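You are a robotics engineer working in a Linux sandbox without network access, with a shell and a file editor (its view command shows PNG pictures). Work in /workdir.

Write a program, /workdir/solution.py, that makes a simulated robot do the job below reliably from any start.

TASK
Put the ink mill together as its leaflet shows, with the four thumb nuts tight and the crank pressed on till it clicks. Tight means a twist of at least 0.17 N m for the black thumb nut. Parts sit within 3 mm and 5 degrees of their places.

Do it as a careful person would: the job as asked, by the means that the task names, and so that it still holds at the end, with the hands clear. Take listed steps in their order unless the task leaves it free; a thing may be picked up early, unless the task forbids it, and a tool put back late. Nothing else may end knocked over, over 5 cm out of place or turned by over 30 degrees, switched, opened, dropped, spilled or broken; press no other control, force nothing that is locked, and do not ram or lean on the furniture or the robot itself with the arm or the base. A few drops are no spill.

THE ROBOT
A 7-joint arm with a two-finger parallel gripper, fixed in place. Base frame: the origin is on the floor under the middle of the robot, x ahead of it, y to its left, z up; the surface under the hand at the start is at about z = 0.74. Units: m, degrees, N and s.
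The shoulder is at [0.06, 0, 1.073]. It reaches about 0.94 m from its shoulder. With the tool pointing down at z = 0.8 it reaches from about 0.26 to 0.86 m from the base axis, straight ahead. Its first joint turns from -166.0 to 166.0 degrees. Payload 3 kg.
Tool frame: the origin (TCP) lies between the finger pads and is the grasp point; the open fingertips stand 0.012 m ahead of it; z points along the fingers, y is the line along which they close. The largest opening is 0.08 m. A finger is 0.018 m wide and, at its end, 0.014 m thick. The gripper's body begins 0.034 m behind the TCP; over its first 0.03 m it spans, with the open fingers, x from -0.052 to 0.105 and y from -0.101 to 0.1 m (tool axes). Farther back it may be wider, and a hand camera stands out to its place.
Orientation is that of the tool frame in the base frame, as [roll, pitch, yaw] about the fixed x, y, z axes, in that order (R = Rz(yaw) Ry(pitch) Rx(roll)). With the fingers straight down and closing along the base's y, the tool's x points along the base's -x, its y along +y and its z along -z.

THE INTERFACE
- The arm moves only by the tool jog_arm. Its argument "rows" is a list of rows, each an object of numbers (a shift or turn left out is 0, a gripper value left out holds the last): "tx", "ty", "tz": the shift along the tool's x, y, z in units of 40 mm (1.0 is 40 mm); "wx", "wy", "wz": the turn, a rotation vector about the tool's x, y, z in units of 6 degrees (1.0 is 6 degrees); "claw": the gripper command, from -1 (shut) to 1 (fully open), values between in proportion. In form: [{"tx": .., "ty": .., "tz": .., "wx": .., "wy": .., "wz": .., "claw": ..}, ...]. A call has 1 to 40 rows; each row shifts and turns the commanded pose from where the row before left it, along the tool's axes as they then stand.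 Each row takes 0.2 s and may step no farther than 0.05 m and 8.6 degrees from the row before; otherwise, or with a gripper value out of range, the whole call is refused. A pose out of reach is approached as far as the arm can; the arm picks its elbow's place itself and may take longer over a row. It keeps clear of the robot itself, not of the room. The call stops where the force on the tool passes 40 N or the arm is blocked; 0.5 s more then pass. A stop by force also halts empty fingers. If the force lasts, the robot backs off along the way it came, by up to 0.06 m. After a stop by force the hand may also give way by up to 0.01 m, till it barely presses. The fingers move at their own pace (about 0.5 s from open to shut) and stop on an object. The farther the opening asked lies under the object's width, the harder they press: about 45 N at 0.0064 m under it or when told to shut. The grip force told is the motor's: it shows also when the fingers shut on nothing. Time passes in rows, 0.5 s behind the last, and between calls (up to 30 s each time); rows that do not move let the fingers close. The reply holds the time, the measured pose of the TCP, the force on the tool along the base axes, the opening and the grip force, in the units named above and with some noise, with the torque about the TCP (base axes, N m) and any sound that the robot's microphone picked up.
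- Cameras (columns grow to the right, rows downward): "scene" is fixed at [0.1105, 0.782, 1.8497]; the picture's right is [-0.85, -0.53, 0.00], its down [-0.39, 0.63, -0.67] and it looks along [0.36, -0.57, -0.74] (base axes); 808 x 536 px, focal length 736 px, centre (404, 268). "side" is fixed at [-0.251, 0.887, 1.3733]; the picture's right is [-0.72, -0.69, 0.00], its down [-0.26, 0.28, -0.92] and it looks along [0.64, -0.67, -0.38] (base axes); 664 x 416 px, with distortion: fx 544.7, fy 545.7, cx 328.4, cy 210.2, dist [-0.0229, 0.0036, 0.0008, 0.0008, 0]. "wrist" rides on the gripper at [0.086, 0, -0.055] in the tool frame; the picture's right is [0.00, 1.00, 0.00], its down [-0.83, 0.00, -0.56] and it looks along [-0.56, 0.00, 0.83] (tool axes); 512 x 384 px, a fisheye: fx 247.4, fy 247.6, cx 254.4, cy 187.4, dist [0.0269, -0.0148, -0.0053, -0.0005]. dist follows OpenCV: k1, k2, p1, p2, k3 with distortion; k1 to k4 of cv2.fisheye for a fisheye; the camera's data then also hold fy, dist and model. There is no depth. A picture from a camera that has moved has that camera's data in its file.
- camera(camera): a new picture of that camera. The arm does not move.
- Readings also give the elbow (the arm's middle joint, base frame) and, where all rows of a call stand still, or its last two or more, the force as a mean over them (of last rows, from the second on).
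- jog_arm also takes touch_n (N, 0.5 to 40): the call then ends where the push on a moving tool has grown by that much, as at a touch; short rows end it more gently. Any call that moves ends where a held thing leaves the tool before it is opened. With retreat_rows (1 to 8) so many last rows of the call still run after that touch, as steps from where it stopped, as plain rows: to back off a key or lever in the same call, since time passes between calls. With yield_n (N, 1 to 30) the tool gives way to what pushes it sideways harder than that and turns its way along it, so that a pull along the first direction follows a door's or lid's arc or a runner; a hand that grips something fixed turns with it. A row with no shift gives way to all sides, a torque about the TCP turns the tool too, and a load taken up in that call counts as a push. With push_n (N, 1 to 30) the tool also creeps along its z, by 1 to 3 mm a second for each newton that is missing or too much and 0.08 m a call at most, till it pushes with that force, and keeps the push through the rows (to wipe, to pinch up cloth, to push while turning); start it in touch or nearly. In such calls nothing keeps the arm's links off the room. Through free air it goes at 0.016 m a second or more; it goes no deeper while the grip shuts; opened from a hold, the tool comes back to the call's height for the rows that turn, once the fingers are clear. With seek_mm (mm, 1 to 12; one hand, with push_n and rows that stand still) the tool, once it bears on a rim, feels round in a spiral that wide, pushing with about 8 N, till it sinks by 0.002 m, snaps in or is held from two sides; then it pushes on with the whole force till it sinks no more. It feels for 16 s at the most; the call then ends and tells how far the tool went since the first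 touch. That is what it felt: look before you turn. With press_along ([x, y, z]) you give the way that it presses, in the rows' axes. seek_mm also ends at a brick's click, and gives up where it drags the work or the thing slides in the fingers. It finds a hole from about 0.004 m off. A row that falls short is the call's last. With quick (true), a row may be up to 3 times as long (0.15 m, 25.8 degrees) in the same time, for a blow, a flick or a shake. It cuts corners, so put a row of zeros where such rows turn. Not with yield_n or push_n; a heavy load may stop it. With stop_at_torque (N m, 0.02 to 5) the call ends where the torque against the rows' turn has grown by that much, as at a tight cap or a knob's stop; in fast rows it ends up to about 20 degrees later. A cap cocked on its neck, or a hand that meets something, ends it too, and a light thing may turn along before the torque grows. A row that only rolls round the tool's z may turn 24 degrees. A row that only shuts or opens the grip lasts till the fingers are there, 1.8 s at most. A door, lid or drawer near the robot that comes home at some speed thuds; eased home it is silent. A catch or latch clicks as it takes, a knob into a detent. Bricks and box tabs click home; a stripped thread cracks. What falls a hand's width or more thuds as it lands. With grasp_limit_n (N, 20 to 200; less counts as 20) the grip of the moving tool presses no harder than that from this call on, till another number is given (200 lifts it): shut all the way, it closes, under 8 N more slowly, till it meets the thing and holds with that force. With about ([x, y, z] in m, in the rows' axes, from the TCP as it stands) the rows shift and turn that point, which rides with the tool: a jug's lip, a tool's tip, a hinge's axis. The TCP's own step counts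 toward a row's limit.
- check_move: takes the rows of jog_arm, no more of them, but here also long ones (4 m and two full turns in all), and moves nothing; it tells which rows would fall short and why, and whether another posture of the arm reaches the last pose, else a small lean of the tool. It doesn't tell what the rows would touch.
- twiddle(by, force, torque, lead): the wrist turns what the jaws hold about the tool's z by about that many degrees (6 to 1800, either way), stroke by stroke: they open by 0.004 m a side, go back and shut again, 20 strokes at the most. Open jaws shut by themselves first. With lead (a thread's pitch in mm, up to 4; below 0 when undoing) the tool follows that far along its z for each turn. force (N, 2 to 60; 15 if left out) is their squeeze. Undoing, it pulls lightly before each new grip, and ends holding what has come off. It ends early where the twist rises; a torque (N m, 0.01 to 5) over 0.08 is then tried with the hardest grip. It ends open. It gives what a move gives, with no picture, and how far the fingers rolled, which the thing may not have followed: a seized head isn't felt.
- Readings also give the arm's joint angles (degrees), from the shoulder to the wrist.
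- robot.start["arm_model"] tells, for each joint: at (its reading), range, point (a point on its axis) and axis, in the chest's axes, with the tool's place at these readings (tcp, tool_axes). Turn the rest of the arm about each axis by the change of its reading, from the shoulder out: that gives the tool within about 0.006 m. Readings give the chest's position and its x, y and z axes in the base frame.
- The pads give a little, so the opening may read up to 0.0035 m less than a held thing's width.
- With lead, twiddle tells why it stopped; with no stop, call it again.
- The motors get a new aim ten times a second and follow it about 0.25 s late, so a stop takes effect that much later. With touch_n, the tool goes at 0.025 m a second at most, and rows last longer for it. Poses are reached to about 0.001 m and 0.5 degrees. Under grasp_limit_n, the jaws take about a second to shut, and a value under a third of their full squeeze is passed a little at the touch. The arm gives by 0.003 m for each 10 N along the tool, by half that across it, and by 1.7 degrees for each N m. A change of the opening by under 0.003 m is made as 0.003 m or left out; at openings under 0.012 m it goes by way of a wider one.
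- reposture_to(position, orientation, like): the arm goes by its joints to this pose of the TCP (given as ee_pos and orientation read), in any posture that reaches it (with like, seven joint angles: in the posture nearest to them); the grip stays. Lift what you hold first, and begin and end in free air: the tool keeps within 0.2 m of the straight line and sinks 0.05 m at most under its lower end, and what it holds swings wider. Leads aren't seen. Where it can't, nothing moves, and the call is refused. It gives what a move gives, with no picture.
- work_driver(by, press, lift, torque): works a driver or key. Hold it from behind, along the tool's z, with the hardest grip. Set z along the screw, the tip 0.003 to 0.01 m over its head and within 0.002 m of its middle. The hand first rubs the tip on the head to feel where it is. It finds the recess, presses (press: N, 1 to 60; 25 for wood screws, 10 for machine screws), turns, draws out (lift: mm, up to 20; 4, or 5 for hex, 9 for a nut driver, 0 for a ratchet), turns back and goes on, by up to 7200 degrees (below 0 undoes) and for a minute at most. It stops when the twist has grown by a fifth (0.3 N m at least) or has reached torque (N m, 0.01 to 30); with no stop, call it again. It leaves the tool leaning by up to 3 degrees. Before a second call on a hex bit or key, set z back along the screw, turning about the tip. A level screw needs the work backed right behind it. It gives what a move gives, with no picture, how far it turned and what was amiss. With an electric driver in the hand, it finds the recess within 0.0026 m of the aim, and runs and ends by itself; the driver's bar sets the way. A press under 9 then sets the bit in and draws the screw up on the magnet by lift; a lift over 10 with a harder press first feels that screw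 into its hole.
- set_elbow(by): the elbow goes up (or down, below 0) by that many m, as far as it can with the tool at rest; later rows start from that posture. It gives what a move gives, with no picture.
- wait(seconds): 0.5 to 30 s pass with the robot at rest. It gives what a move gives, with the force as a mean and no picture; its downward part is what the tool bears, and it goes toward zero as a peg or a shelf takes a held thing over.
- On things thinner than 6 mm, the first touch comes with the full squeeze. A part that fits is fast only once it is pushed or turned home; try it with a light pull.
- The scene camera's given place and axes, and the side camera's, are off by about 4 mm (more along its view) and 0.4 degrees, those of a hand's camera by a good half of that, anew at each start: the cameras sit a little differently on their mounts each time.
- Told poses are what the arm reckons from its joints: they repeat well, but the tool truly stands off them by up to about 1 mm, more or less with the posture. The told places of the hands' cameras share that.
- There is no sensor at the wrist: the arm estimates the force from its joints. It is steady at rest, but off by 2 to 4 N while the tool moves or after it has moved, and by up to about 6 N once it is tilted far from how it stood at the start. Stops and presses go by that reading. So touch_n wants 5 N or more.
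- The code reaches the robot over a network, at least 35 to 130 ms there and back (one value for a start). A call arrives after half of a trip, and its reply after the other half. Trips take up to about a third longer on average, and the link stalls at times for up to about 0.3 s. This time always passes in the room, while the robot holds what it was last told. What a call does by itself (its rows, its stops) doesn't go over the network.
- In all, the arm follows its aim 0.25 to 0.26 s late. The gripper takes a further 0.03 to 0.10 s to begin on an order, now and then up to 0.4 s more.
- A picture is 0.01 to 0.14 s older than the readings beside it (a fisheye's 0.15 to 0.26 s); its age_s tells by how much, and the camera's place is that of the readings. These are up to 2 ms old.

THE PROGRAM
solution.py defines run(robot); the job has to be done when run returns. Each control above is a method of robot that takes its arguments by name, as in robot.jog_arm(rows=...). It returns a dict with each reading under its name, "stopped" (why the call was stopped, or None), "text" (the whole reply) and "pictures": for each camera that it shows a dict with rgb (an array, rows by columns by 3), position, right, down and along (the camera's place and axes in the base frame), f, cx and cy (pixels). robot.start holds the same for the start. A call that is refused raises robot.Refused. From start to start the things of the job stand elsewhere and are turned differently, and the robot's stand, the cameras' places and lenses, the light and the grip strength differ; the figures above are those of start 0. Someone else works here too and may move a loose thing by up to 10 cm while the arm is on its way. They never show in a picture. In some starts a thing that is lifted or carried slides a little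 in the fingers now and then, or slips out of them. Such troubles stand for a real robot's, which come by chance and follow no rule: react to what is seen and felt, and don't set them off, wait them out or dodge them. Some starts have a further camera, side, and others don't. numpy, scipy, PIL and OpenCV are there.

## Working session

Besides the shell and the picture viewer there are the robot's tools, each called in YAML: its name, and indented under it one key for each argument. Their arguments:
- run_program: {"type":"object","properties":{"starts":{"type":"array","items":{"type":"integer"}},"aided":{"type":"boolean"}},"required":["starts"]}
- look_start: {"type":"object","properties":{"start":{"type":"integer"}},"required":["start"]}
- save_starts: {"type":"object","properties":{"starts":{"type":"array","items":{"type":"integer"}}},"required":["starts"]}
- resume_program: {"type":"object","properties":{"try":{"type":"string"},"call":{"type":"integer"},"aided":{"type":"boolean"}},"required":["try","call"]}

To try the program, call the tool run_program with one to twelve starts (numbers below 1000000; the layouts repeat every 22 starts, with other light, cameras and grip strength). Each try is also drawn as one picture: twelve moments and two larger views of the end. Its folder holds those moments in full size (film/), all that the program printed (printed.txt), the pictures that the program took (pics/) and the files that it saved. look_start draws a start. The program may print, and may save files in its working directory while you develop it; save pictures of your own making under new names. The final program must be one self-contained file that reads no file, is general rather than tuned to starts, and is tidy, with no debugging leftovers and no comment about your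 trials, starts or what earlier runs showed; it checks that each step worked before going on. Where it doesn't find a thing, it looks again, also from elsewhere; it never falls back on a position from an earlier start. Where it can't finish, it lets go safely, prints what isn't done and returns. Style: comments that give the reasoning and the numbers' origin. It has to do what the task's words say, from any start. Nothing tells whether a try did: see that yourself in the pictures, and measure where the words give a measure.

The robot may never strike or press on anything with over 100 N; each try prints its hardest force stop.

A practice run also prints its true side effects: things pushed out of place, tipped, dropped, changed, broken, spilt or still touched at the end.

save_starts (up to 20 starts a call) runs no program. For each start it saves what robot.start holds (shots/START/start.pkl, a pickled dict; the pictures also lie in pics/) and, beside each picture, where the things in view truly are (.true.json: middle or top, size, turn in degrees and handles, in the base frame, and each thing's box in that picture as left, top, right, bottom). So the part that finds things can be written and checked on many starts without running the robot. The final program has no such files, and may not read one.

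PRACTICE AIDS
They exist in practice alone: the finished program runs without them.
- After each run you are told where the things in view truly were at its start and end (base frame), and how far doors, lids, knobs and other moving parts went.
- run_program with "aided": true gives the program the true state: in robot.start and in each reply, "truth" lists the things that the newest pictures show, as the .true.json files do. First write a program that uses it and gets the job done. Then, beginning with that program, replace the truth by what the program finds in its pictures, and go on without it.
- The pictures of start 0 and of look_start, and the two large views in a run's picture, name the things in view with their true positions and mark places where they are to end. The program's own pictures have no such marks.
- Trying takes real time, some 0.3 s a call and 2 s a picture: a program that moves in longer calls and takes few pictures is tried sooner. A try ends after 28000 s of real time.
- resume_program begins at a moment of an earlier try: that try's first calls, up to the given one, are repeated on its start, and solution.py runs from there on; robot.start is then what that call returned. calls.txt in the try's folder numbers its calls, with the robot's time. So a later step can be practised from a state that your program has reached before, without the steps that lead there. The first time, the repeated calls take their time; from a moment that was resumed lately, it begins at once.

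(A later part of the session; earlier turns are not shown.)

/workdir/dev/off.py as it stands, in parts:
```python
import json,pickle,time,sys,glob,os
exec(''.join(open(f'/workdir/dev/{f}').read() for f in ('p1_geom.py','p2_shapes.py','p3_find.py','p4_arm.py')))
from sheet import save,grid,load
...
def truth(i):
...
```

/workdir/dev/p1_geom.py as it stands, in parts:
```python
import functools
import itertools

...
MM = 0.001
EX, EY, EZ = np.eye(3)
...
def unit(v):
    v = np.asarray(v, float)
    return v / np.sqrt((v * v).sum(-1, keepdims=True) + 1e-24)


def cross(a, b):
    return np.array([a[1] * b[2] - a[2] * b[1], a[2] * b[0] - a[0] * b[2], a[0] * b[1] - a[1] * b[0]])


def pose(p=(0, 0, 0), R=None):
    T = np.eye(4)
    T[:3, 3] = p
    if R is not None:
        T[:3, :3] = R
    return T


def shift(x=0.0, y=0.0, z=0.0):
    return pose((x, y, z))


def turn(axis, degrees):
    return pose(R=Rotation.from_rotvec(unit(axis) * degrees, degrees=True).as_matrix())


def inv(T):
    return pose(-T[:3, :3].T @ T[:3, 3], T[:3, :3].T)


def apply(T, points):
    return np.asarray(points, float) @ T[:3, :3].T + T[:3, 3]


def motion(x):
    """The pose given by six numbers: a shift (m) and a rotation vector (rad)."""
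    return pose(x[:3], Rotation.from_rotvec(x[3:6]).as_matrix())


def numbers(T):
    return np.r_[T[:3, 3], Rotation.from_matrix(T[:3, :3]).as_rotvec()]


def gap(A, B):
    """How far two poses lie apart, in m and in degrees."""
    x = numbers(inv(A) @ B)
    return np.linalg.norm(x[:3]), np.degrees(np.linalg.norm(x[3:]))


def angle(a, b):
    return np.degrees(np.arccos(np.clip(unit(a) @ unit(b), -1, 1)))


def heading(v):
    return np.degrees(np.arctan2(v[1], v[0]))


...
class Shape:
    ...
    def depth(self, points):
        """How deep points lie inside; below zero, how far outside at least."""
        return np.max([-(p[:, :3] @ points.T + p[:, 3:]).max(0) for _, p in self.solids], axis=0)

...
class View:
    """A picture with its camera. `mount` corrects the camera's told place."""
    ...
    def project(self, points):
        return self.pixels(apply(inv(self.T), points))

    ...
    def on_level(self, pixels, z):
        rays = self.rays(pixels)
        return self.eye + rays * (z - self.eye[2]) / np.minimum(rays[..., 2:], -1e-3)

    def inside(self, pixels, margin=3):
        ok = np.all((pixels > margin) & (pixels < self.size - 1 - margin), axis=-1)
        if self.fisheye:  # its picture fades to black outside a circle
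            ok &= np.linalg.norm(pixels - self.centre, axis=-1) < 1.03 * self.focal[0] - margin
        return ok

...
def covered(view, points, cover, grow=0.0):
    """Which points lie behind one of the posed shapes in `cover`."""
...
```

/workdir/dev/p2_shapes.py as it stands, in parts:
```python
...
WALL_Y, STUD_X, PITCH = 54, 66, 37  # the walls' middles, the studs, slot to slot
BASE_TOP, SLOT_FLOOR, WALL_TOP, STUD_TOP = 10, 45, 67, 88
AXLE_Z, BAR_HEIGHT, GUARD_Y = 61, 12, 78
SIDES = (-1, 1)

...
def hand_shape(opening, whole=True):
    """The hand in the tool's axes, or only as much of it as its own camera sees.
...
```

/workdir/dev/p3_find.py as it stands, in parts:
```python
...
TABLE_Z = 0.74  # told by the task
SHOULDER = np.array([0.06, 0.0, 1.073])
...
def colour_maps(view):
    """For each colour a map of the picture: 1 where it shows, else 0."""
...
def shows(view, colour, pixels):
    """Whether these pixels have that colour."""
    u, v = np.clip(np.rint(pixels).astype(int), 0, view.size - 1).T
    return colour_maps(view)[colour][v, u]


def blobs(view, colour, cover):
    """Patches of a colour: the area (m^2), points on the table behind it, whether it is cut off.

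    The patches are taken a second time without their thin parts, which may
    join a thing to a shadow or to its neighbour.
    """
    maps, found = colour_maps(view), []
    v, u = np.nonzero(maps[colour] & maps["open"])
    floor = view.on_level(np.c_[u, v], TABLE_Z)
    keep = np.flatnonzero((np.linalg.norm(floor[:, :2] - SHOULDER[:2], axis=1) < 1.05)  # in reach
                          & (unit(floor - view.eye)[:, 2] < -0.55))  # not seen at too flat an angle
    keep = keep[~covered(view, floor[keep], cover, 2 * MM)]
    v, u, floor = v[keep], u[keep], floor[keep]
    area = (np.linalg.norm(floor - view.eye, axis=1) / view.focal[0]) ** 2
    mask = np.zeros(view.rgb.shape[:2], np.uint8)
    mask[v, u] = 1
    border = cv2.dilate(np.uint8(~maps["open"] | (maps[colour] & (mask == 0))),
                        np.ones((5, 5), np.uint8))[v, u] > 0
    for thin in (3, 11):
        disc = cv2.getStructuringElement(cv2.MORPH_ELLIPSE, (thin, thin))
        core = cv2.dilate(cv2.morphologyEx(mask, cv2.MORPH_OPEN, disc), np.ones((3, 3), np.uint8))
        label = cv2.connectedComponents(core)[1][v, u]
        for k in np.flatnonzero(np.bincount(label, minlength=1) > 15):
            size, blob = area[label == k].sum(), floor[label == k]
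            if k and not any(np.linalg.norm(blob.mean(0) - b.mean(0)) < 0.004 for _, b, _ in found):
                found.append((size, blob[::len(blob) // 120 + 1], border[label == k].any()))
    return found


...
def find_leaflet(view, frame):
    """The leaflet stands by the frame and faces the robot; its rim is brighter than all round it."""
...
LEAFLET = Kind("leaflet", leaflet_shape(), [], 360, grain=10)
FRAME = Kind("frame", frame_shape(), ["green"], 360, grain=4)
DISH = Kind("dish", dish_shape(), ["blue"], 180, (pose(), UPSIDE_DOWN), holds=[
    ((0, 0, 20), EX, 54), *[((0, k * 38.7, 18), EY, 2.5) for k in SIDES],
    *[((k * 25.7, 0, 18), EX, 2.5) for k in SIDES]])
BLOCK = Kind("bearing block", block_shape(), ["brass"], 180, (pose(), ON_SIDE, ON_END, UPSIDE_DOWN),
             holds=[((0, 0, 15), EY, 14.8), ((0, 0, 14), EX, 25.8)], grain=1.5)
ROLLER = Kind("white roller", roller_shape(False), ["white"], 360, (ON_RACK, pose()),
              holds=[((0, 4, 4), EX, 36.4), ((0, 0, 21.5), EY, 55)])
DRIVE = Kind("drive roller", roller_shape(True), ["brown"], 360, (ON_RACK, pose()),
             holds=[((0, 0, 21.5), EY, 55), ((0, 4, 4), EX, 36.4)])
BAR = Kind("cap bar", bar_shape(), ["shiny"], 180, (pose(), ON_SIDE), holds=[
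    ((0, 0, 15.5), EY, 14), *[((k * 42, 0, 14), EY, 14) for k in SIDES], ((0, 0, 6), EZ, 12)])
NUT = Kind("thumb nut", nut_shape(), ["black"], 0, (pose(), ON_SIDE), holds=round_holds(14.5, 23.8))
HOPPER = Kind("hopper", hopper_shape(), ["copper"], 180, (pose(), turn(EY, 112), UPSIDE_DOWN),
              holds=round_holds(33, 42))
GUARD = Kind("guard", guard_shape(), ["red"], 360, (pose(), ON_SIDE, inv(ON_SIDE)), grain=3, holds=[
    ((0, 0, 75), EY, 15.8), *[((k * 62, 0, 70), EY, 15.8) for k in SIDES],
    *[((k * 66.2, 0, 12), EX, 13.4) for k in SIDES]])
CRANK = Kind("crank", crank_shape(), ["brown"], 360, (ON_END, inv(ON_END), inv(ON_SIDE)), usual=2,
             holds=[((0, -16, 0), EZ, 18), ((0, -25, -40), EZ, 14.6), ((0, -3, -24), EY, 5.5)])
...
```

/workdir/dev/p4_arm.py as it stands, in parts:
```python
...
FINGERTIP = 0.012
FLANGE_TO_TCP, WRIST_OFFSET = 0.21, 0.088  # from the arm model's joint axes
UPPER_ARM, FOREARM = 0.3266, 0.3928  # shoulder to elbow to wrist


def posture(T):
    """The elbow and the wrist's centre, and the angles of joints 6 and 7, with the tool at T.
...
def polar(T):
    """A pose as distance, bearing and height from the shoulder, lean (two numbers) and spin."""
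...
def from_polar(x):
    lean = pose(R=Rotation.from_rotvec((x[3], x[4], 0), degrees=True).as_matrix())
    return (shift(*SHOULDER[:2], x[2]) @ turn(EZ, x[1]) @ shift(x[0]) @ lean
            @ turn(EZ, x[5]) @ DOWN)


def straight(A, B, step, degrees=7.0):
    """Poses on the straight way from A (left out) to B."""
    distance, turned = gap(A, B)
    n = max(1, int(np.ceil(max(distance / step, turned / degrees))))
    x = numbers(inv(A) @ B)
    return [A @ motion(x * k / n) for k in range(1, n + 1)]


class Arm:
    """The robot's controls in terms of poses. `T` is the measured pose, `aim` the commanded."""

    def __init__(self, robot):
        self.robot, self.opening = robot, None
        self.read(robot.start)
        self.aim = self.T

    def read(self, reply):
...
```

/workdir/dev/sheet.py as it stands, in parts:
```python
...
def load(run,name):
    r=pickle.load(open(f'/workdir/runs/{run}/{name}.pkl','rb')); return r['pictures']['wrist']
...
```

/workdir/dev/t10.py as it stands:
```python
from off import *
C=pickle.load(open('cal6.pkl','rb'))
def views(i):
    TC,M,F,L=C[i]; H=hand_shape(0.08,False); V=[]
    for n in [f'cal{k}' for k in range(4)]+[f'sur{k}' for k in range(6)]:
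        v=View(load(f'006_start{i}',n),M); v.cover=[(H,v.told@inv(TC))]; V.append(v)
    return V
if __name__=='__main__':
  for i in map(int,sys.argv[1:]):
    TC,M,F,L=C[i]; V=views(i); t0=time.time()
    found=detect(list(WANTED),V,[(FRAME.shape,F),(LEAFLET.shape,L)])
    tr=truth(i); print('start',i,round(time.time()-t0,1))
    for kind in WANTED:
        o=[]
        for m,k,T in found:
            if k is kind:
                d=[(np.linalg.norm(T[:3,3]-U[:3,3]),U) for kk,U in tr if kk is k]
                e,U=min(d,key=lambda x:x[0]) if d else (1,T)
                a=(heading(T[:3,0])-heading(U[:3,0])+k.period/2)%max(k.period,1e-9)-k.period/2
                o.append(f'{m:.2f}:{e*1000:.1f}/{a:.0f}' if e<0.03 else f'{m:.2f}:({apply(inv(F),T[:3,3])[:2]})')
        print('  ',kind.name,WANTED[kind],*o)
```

```bash
cd /workdir/dev; python - <<'E'
s=open('p3_find.py').read()
s=s.replace("found.append((size, blob[::len(blob) // 120 + 1], border[label == k].any()))","found.append((size, blob[::len(blob) // 120 + 1],\n                              thin > 3 or border[label == k].any()))")
s=s.replace("whether it is cut off.","whether it is cut short.")
open('p3_find.py','w').write(s)
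E
python t10.py 6 2 4| grep -E "start|bar|dish|nut|crank" & python t10.py 1 5 10 | grep -E "start|bar|dish|nut|crank" > /tmp/o2; wait; cat /tmp/o2
```

```text
start 6 16.1
   dish 1 0.40:3.6/-1
   cap bar 2 0.85:1.6/-0 0.78:1.0/-0 0.25:([0.16 0.55])
   thumb nut 4 0.80:1.5/0 0.76:([0.05 0.26]) 0.75:([-0.22  0.21]) 0.54:1.7/0
   crank 1 0.47:([-0.16 -0.29])
start 2 16.1
   dish 1 0.62:4.3/-1
   cap bar 2 0.84:0.9/-1 0.78:2.5/-1 0.21:([ 0.15 -0.2 ])
   thumb nut 4 0.77:2.1/0 0.74:2.4/0 0.70:([-0.24  0.35]) 0.66:([0.02 0.28]) 0.23:([-0.   -0.17])
   crank 1 0.48:([-0.2 -0. ]) 0.38:([-0.16  0.55]) 0.23:([ 0.17 -0.11])
start 4 11.3
   dish 1 0.69:1.3/0
   cap bar 2 0.87:1.4/0 0.81:1.5/0 0.24:([0.16 0.55])
   thumb nut 4 0.74:1.4/0 0.71:([-0.19  0.14]) 0.68:([-0.22  0.25]) 0.54:1.7/0 0.27:([ 0.12 -0.24]) 0.22:([ 0.02 -0.17])
   crank 1 0.56:([-0.17 -0.05]) 0.23:([-0.17  0.55])
start 1 15.1
   dish 1 0.60:0.6/-1
   cap bar 2 0.92:0.7/-0 0.78:0.3/-0
   thumb nut 4 0.80:1.2/0 0.71:([-0.19  0.26]) 0.61:0.6/0 0.58:([-0.13  0.25])
   crank 1 0.53:([-0.22 -0.04]) 0.21:([-0.11  0.46])
start 5 14.3
   dish 1 0.69:2.1/0
   cap bar 2 0.90:0.8/0 0.76:0.9/-0
   thumb nut 4 0.60:([-0.21  0.04]) 0.57:2.5/0 0.51:([-0.21  0.09]) 0.44:0.7/0 0.30:([ 0.01 -0.17])
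   crank 1 0.62:([-0.18 -0.3 ]) 0.35:([0.09 0.47]) 0.26:([0.04 0.45]) 0.25:([ 0.18 -0.15])
start 10 19.2
   dish 1 0.54:4.7/-0
   cap bar 2 0.83:1.9/0 0.81:1.6/-1 0.21:([ 0.14 -0.17])
   thumb nut 4 0.66:0.8/0 0.65:1.7/0 0.62:([0.05 0.16]) 0.62:([0.01 0.29])
   crank 1 0.64:([-0.14 -0.25]) 0.21:([ 0.12 -0.22])
```

```bash
cd /workdir/dev; python - <<'E'
s=open('p4_arm.py').read()
i=s.index('class Arm:')
s=s[:i]+'''def within_reach(T, slack=0.0):
    """Whether the arm gets there with room left in its elbow and its last two joints."""
    _, wrist, bend, roll = posture(T)
    return (0.21 - 10 * slack < np.linalg.norm(wrist - SHOULDER) < LONGEST + slack
            and -5 < bend < 160 and -192 - 5000 * slack < roll < 102 + 5000 * slack)


def raised(T, height):
    return shift(z=height) @ T


class Arm:
    """The robot's controls in terms of poses. `T` is the tool's measured pose."""

    def __init__(self, robot):
        self.robot = robot
        self.read(robot.start)

    def read(self, reply):
        self.T = pose(reply["ee_pos"],
                      Rotation.from_euler("xyz", reply["orientation"], degrees=True).as_matrix())
        self.force = np.array(reply["contact_force"])
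        self.width, self.joints = reply["width"], np.array(reply["joint angles"])
        self.stopped, self.text = reply["stopped"], reply["text"]
        LOG.call(self)  #DEV

    def follow(self, poses, opening=None, **options):
        """Moves through the poses, one a row. Tells whether it came to the last.

        Rows are counted from the measured pose, so the arm's lag never adds up.
        """
        rows = []
        for before, after in zip([self.T, *poses], poses):
            x = numbers(inv(before) @ after)
            rows.append(dict(zip(("tx", "ty", "tz", "wx", "wy", "wz"),
                                 map(float, np.r_[x[:3] / 0.04, np.degrees(x[3:]) / 6]))))
        if opening is not None:
            rows[0]["claw"] = float(np.clip(opening / 0.04 - 1, -1, 1))
        for first in range(0, len(rows), 40):
            self.read(self.robot.jog_arm(rows=rows[first:first + 40], **options))
            if self.stopped or "out of reach" in self.text:
                return False
        return True

    def move(self, T, step=0.02, **options):
        """Goes straight to T and rests a moment, so that a picture would be a fresh one."""
        return self.follow([*straight(self.T, T, step), T], **options)

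    def feel(self, T, step=0.004, touch=TOUCH):
        """Goes straight to T unless it touches something. Tells whether the way was free."""
        return self.follow(straight(self.T, T, step), touch_n=touch)

    def settle(self, T, tolerance=0.4 * MM, degrees=0.25):
        """Nudges the tool to T: the joints stick, so it goes in jumps of up to 1 mm."""
        for gain in (1, 0.8, 0.7, 0.6, 0.6, 0.5):
            miss = numbers(inv(self.T) @ T)
            if np.linalg.norm(miss[:3]) < tolerance and np.degrees(np.linalg.norm(miss[3:])) < degrees:
                return
            self.move(self.T @ motion(gain * miss))

    def grip(self, opening):
        self.follow([self.T], opening=opening)
'''
s=s.replace('''UPPER_ARM, FOREARM = 0.3266, 0.3928  # shoulder to elbow to wrist
''','''UPPER_ARM, FOREARM = 0.3266, 0.3928  # shoulder to elbow to wrist
LONGEST = 0.7145  # of the two together, with the elbow still bent the right way
TOUCH = 6  # N; the force reading is off by up to 4 N in motion
''')
open('p4_arm.py','w').write(s)
E
cat > p5_plan.py <<'E'


# ---------------------------------------------------------------- planning

@dataclasses.dataclass(eq=False)
class Part:
    kind: Kind
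    T: np.ndarray
    mark: float = 1.0
    fitted: bool = False  # it is in the mill, or isn't to be moved at all
    failed: list = dataclasses.field(default_factory=list)  # grips that were blocked


@dataclasses.dataclass(eq=False)
class Seat:
    """A part's place in the mill's axes, and how it goes in."""
    kind: Kind
    at: tuple  # mm
    entry: float  # mm before that place, where the narrow fit begins
    turns: tuple = (pose(), turn(EZ, 180))  # the turns of the part that are all the same
    way: tuple = (0, 0, -1)
    short: float = 0.0  # mm before that place, where the fingers have to let go
    tilt: float = 21.0  # the most that the tool may lean there

    def poses(self, frame):
        return [frame @ pose(np.array(self.at) * MM) @ R for R in self.turns]


@dataclasses.dataclass
class Plan:
    cost: float
    grip: np.ndarray  # the tool's pose at the part
    width: float
    opening: float
    goal: np.ndarray = None  # the part's pose afterwards
    final: bool = False  # the goal is the seat, not a better place on the table


def leaflet_steps():
    """The seats in the order of the leaflet."""
    rolls = tuple(turn(EY, a) for a in range(-40, 41, 10))
    return [
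        Seat(DISH, (-PITCH, 0, BASE_TOP), 4),
        *[Seat(BLOCK, (x, k * WALL_Y, SLOT_FLOOR), WALL_TOP - SLOT_FLOOR)
          for k in SIDES for x in (PITCH, 0, -PITCH)],
        *[Seat(ROLLER, (x, 0, AXLE_Z), 14, rolls) for x in (PITCH, -PITCH)],
        Seat(DRIVE, (0, 0, AXLE_Z), 14, rolls),
        *[Seat(BAR, (0, k * WALL_Y, WALL_TOP), STUD_TOP - WALL_TOP) for k in SIDES],
        *[Seat(NUT, (j * STUD_X, k * WALL_Y, BAR_TOP), STUD_TOP - BAR_TOP,
               tuple(turn(EZ, a) for a in range(0, 360, 30)), tilt=1)
          for j, k in ((-1, -1), (1, 1), (1, -1), (-1, 1))],
        Seat(HOPPER, (PITCH / 2, 0, BAR_TOP), 10),
        Seat(GUARD, (0, GUARD_Y, BASE_TOP), 21, (pose(),), short=9),
        Seat(CRANK, (0, -68, AXLE_Z), 15, (turn(EY, 90), turn(EY, -90)), way=(0, 1, 0)),
    ]


class Bench:
    """What is known to stand on the table, and the ways of the hand between it."""

    def __init__(self, frame, leaflet):
        self.frame = Part(FRAME, frame, fitted=True)
        self.parts = [self.frame, Part(LEAFLET, leaflet, fitted=True)]
        # Cells of 1 cm that may hold something unknown, such as the neighbour's
        # things. A cell is struck out once the table has been seen through it.
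        cells = np.mgrid[-0.7:0.7:0.01, -0.7:0.7:0.01, 0.008:0.13:0.01].reshape(3, -1).T
        cells = apply(frame, cells)
        self.cells = cells[np.linalg.norm(cells[:, :2] - SHOULDER[:2], axis=1) < 1.0]
        self.doubted = np.zeros(len(self.cells), bool)

    def cover(self, but=None):
        return [(p.kind.shape, p.T) for p in self.parts if p is not but]

    def carve(self, view):
        grid = np.mgrid[0:view.size[0]:4, 0:view.size[1]:4].T
        known = covered(view, view.on_level(grid.reshape(-1, 2), TABLE_Z), self.cover(), 5 * MM)
        known = cv2.resize(np.float32(known).reshape(grid.shape[:2]), tuple(view.size)) > 0
        clear = cv2.erode(np.uint8(known | colour_maps(view)["table"]), np.ones((2, 2), np.uint8))
        pixels = view.project(self.cells)
        seen = view.inside(pixels) & shows(view, "open", pixels)
        keep = np.ones(len(seen), bool)
        keep[seen] = clear[tuple(np.rint(pixels[seen]).astype(int).T[::-1])] == 0
        self.cells, self.doubted = self.cells[keep], (self.doubted | seen)[keep]

    def room(self, T, opening, but=None):
        """How far the hand at T keeps from the table and from the known things."""
        hand, back = hand_shape(round(opening, 3)), inv(T)
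        elbow, wrist = posture(T)[:2]
        low = apply(T, hand.corners)[:, 2] - TABLE_Z
        # The fingertips have to come near the table; the rest should keep off it.
        least = min(low[hand.corners[:, 2] < 0].min() - 3 * MM, wrist[2] - TABLE_Z - 0.075)
        for part in self.parts:
            middle = apply(part.T, part.kind.middle)
            if part is but or np.linalg.norm(middle - T[:3, 3]) > part.kind.radius + 0.35:
                continue
            points = part.kind.points[::4 if part.kind is LEAFLET else 1]
            points = apply(part.T, points)
            points = points[points[:, 2] > TABLE_Z + low.min() - 0.015]
            if len(points):
                way = unit(elbow - wrist)
                off = points - wrist - np.outer(np.maximum((points - wrist) @ way, 0), way)
                away = min(-hand.depth(apply(back, points)).max(),
                           np.sqrt((off * off).sum(1).min()) - 0.075)  # the forearm's radius
                least = min(least, away - (8 * MM if part.kind is LEAFLET else 0))
        return least

    def cost(self, T, opening, but=None, least=1.5 * MM):
        """What speaks against having the hand at T; infinite where it can't be there."""
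        if not within_reach(T) or (room := self.room(T, opening, but)) < least:
            return np.inf
        cells = self.cells[self.doubted]
        cells = cells[np.abs(cells - T[:3, 3]).max(1) < 0.2]
        hits = np.sum(hand_shape(round(opening, 3)).depth(apply(inv(T), cells)) > -3 * MM)
        return 0.15 * max(0, 10 - room / MM) + 0.7 * np.log1p(hits) + 0.5 * (not within_reach(T, -0.002))

    def grips(self, part):
        """The ways to take a part where it lies: from above, or leaning about the line of closing."""
        found = []
        for rank, (at, axis, width) in enumerate(part.kind.holds):
            line = part.T[:3, :3] @ axis
            if abs(line[2]) > 0.2:
                continue
            for y, lean in itertools.product(np.outer(SIDES, unit(line * (1, 1, 0))), range(-50, 51, 10)):
                T = turn(y, lean) @ pose(R=np.array([cross(y, -EZ), y, -EZ]).T)
                T[:3, 3] = apply(part.T, at)
                # A leaning fingertip reaches lower with its corner.
                lower = FINGERTIP * (np.cos(np.radians(lean)) - 1) + 0.009 * abs(np.sin(np.radians(lean)))
                T[2, 3] = max(T[2, 3], TABLE_Z + FINGERTIP + 2 * MM) + lower
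                if not within_reach(T) or any(gap(T, B) < (0.01, 5) and gap(T, B)[1] < 5
                                              for B in part.failed):
                    continue
                for play in (7 * MM, 4 * MM, 2.5 * MM):
                    opening = min(max(width + 2 * play, 0.013), 0.08)
                    own = apply(inv(T) @ part.T, part.kind.points)
                    if hand_shape(round(opening, 3)).depth(own).max() > -MM and part.kind is not DISH:
                        continue
                    cost = self.cost(T, opening, part)
                    if cost < np.inf:
                        found.append(Plan(cost + 0.03 * abs(lean) + 0.1 * (7 - play / MM)
                                          + 0.3 * (rank > 0 and part.kind.period > 0), T, width, opening))
                        break
        return sorted(found, key=lambda plan: plan.cost)

    def direct(self, part, seat, grips):
        """The best grip that also suits the seat, or None."""
        best, way = None, self.frame.T[:3, :3] @ seat.way
        for plan, goal in itertools.product(grips, seat.poses(self.frame.T)):
            T = pose(-seat.short * MM * way) @ goal @ inv(part.T) @ plan.grip
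            lean = angle(T[:3, 2], -EZ)
            if lean > seat.tilt or plan.width < 0.01 or (best and plan.cost + 0.06 * lean >= best.cost):
                continue
            cost = plan.cost + 0.06 * lean + max(
                self.cost(pose(-back * MM * way) @ T, plan.width + 2 * RELEASE, part, 0.7 * MM)
                for back in (0, seat.entry + 10))
            if cost < (best.cost if best else np.inf):
                best = dataclasses.replace(plan, cost=cost, goal=goal, final=True)
        return best

    def free_spots(self, part):
        """Places on bare table at a handy distance, the roomiest first."""
        bearing = heading(self.frame.T[:3, 3] - SHOULDER)
        spots = np.array([from_polar((r, bearing + a, TABLE_Z, 0, 0, 0))[:3, 3]
                          for r in np.arange(0.44, 0.71, 0.02) for a in range(-30, 31, 2)])
        taken = [apply(p.T, p.kind.points[::5]) for p in self.parts if p is not part]
        taken = np.concatenate([*taken, self.cells[self.cells[:, 2] < TABLE_Z + 0.02]])
        free = cKDTree(taken[:, :2]).query(spots[:, :2])[0] - part.kind.radius
        merit = np.minimum(free, 0.07) - 0.05 * np.linalg.norm(spots - part.T[:3, 3], axis=1)
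        return [spots[k] for k in np.argsort(-merit) if free[k] > 0.01][:24:6]

    def aside(self, part, grips):
        """The best way to put a part down on a free spot, upright or nearer to it; or None."""
        best = None
        ups = [part.T[:3, :3] @ rest[2, :3] for rest in part.kind.rests[:part.kind.usual]]
        up = max(ups, key=lambda u: u[2])
        for spot, plan in itertools.product(self.free_spots(part), grips):
            y = plan.grip[:3, 1]
            if abs(up @ y) > 0.3 or (best and plan.cost >= best.cost):
                continue
            tip = np.degrees(np.arctan2(cross(up, EZ) @ y, up[2]))
            upright = turn(y, tip if abs(tip) < 120 else np.copysign(90, tip)) @ part.T
            for yaw in range(0, 360, 30):
                goal = turn(EZ, yaw) @ upright
                goal[:2, 3] += (spot - apply(goal, part.kind.middle))[:2]
                goal[2, 3] += TABLE_Z - apply(goal, part.kind.shape.corners)[:, 2].min()
                T = goal @ inv(part.T) @ plan.grip
                cost = plan.cost + 0.002 * gap(T, plan.grip)[1] + 0.01 * abs(angle(T[:3, 2], -EZ))
                low = apply(T, hand_shape(round(plan.opening, 3)).corners)[:, 2].min()
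                if low > TABLE_Z + 0.5 * MM and (not best or cost < best.cost):
                    cost += self.cost(T, plan.opening, part)
                    if cost < (best.cost if best else np.inf):
                        best = dataclasses.replace(plan, cost=cost, goal=goal)
        return best

    def plan(self, part, seat):
        """Straight to the seat if that is handy, else first to a better place on the table."""
        grips = self.grips(part)
        direct = self.direct(part, seat, grips)
        if direct and direct.cost < grips[0].cost + DETOUR:
            return direct
        aside = self.aside(part, grips)
        handy = np.linalg.norm(part.T[:2, 3] - aside.goal[:2, 3]) < 0.06 if aside else True
        return direct if direct and handy else aside

    def route(self, A, B, opening, load=None, but=None):
        """Rows from A to B: up, across in an arc round the robot, down. `load` is held, in the tool's axes."""
        hang = max(FINGERTIP, *(np.max(T[2, 3] - apply(T, load)[:, 2]) for T in (A, B))
                   ) if load is not None else FINGERTIP
        a, b = polar(A), polar(B)
        tries = [(0, 0)] if gap(A, B) < (0.03, 0) and gap(A, B)[1] < 20 else []
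        tries += [(TABLE_Z + TALLEST + hang + more, pull)
                  for more in (0, 0.06) for pull in (0, 0.06, 0.12, 0.2)]
        best = None
        for height, pull in tries:
            stops = [a, b]
            if height:
                tops = [np.r_[x[:2], max(height, min(a[2], b[2])), x[3:]] for x in (a, b)]
                inner = [np.r_[max(x[0] - pull, min(x[0], 0.4)), x[1:]] for x in tops]
                stops = [a, tops[0], *inner, tops[1], b]
            poses = []
            for x, y in zip(stops, stops[1:]):
                change = np.abs(y - x)
                far = np.linalg.norm([change[0], max(x[0], y[0]) * np.radians(change[1]), change[2]])
                turned = abs(y[1] + y[5] - x[1] - x[5]) + np.hypot(*change[3:5]) + 0.8 * change[1]
                n = int(np.ceil(max(far / 0.035, turned / 7.5) - 0.01))
                poses += [from_polar(x + (y - x) * (k + 1) / n) for k in range(n)]
            room = min([0.012] + [self.room(T, opening, but) if within_reach(T, 0.002) else -1
                                  for T in poses[:-1] if T[2, 3] > height - MM])
            if load is not None:
                room = min([room] + [-LEAFLET.shape.depth(apply(inv(self.parts[1].T) @ T, load)).max()
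                                     for T in poses[:-1] if T[2, 3] > height - MM])
            if not best or room > best[0]:
                best = room, poses
            if room >= 0.012:
                break
        return [*best[1], B] if best[0] > 0 else None
E
python - <<'E'
s=open('/workdir/dev/p5_plan.py').read()
s=s.replace('''@dataclasses.dataclass(eq=False)
class Part:''','''RELEASE = 3 * MM  # how far each finger backs off a seated part
TALLEST = 0.135  # the finished mill (115 mm) and some air
DETOUR = 5.0  # the cost of taking a part twice


@dataclasses.dataclass(eq=False)
class Part:''',1)
s=s.replace("any(gap(T, B) < (0.01, 5) and gap(T, B)[1] < 5\n                                              for B in part.failed)","any(alike(T, B, 0.01, 15) for B in part.failed)")
s=s.replace("if gap(A, B) < (0.03, 0) and gap(A, B)[1] < 20 else []","if alike(A, B, 0.03, 20) else []")
open('/workdir/dev/p5_plan.py','w').write(s)
s=open('/workdir/dev/p1_geom.py').read()
s=s.replace('import functools\n','import dataclasses\nimport functools\n',1)
s=s.replace('''def angle(a, b):''','''def alike(A, B, metres, degrees):
    return bool(np.all(np.array(gap(A, B)) < (metres, degrees)))


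def angle(a, b):''')
open('/workdir/dev/p1_geom.py','w').write(s)
s=open('/workdir/dev/p2_shapes.py').read()
s=s.replace("SIDES = (-1, 1)","BAR_TOP = WALL_TOP + BAR_HEIGHT\nSIDES = (-1, 1)")
open('/workdir/dev/p2_shapes.py','w').write(s)
s=open('/workdir/dev/off.py').read()
s=s.replace("'p4_arm.py')))","'p4_arm.py','p5_plan.py')))\nclass LOG:\n    def call(a): pass")
open('/workdir/dev/off.py','w').write(s)
E
cat > t12.py <<'E'
from off import *
import off
frames=pickle.load(open('frames.pkl','rb'))
for i in map(int,sys.argv[1:]):
    st=pickle.load(open(f'../shots/{i}/start.pkl','rb')); v=View(st['pictures']['scene']); F=frames[i]; t0=time.time()
    B=Bench(F,find_leaflet(v,F)); B.parts+=[Part(k,T) for k,T in truth(i)]; B.carve(v); B.doubted[:]=False; B.cells=B.cells[:1]
    o=[]
    for seat in leaflet_steps():
        c=[p for p in B.parts if p.kind is seat.kind and not p.fitted]
        if not c:
            B.parts.append(Part(seat.kind,seat.poses(F)[0],fitted=True)); continue
        p=min(c,key=lambda p:polar(p.T)[0]); s=f'{seat.kind.name[:3]}{polar(p.T)[0]:.2f}'
        for n in range(3):
            pl=B.plan(p,seat)
            if not pl: s+=' NONE!'; break
            s+=f"{'' if pl.final else '>'}({angle(pl.grip[:3,2],-EZ):.0f},{pl.cost:.1f})"
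            T2=pl.goal@inv(p.T)@pl.grip
            if B.route(raised(pl.grip,0.06),raised(T2,0.04),pl.width,apply(inv(pl.grip)@p.T,p.kind.shape.corners),p) is None: s+='NOROUTE'
            p.T=pl.goal
            if pl.final: break
        p.T=seat.poses(F)[0]; p.fitted=True; o.append(s)
    print(i,round(time.time()-t0),*o)
E
python t12.py 0 1 2 3 4 5 6 7 8 9 & python t12.py 10 11 12 13 14 15 16 17 18 19 > /tmp/o2; wait; cat /tmp/o2
```

```text
Traceback (most recent call last):
  File "/workdir/dev/t12.py", line 14, in <module>
    pl=B.plan(p,seat)
  File "<string>", line 1186, in plan
  File "<string>", line 1127, in grips
  File "<string>", line 1102, in cost
IndexError: boolean index did not match indexed array along axis 0; size of axis is 1 but size of corresponding boolean axis is 44765
Traceback (most recent call last):
  File "/workdir/dev/t12.py", line 14, in <module>
    pl=B.plan(p,seat)
  File "<string>", line 1186, in plan
  File "<string>", line 1127, in grips
  File "<string>", line 1102, in cost
IndexError: boolean index did not match indexed array along axis 0; size of axis is 1 but size of corresponding boolean axis is 50963
```

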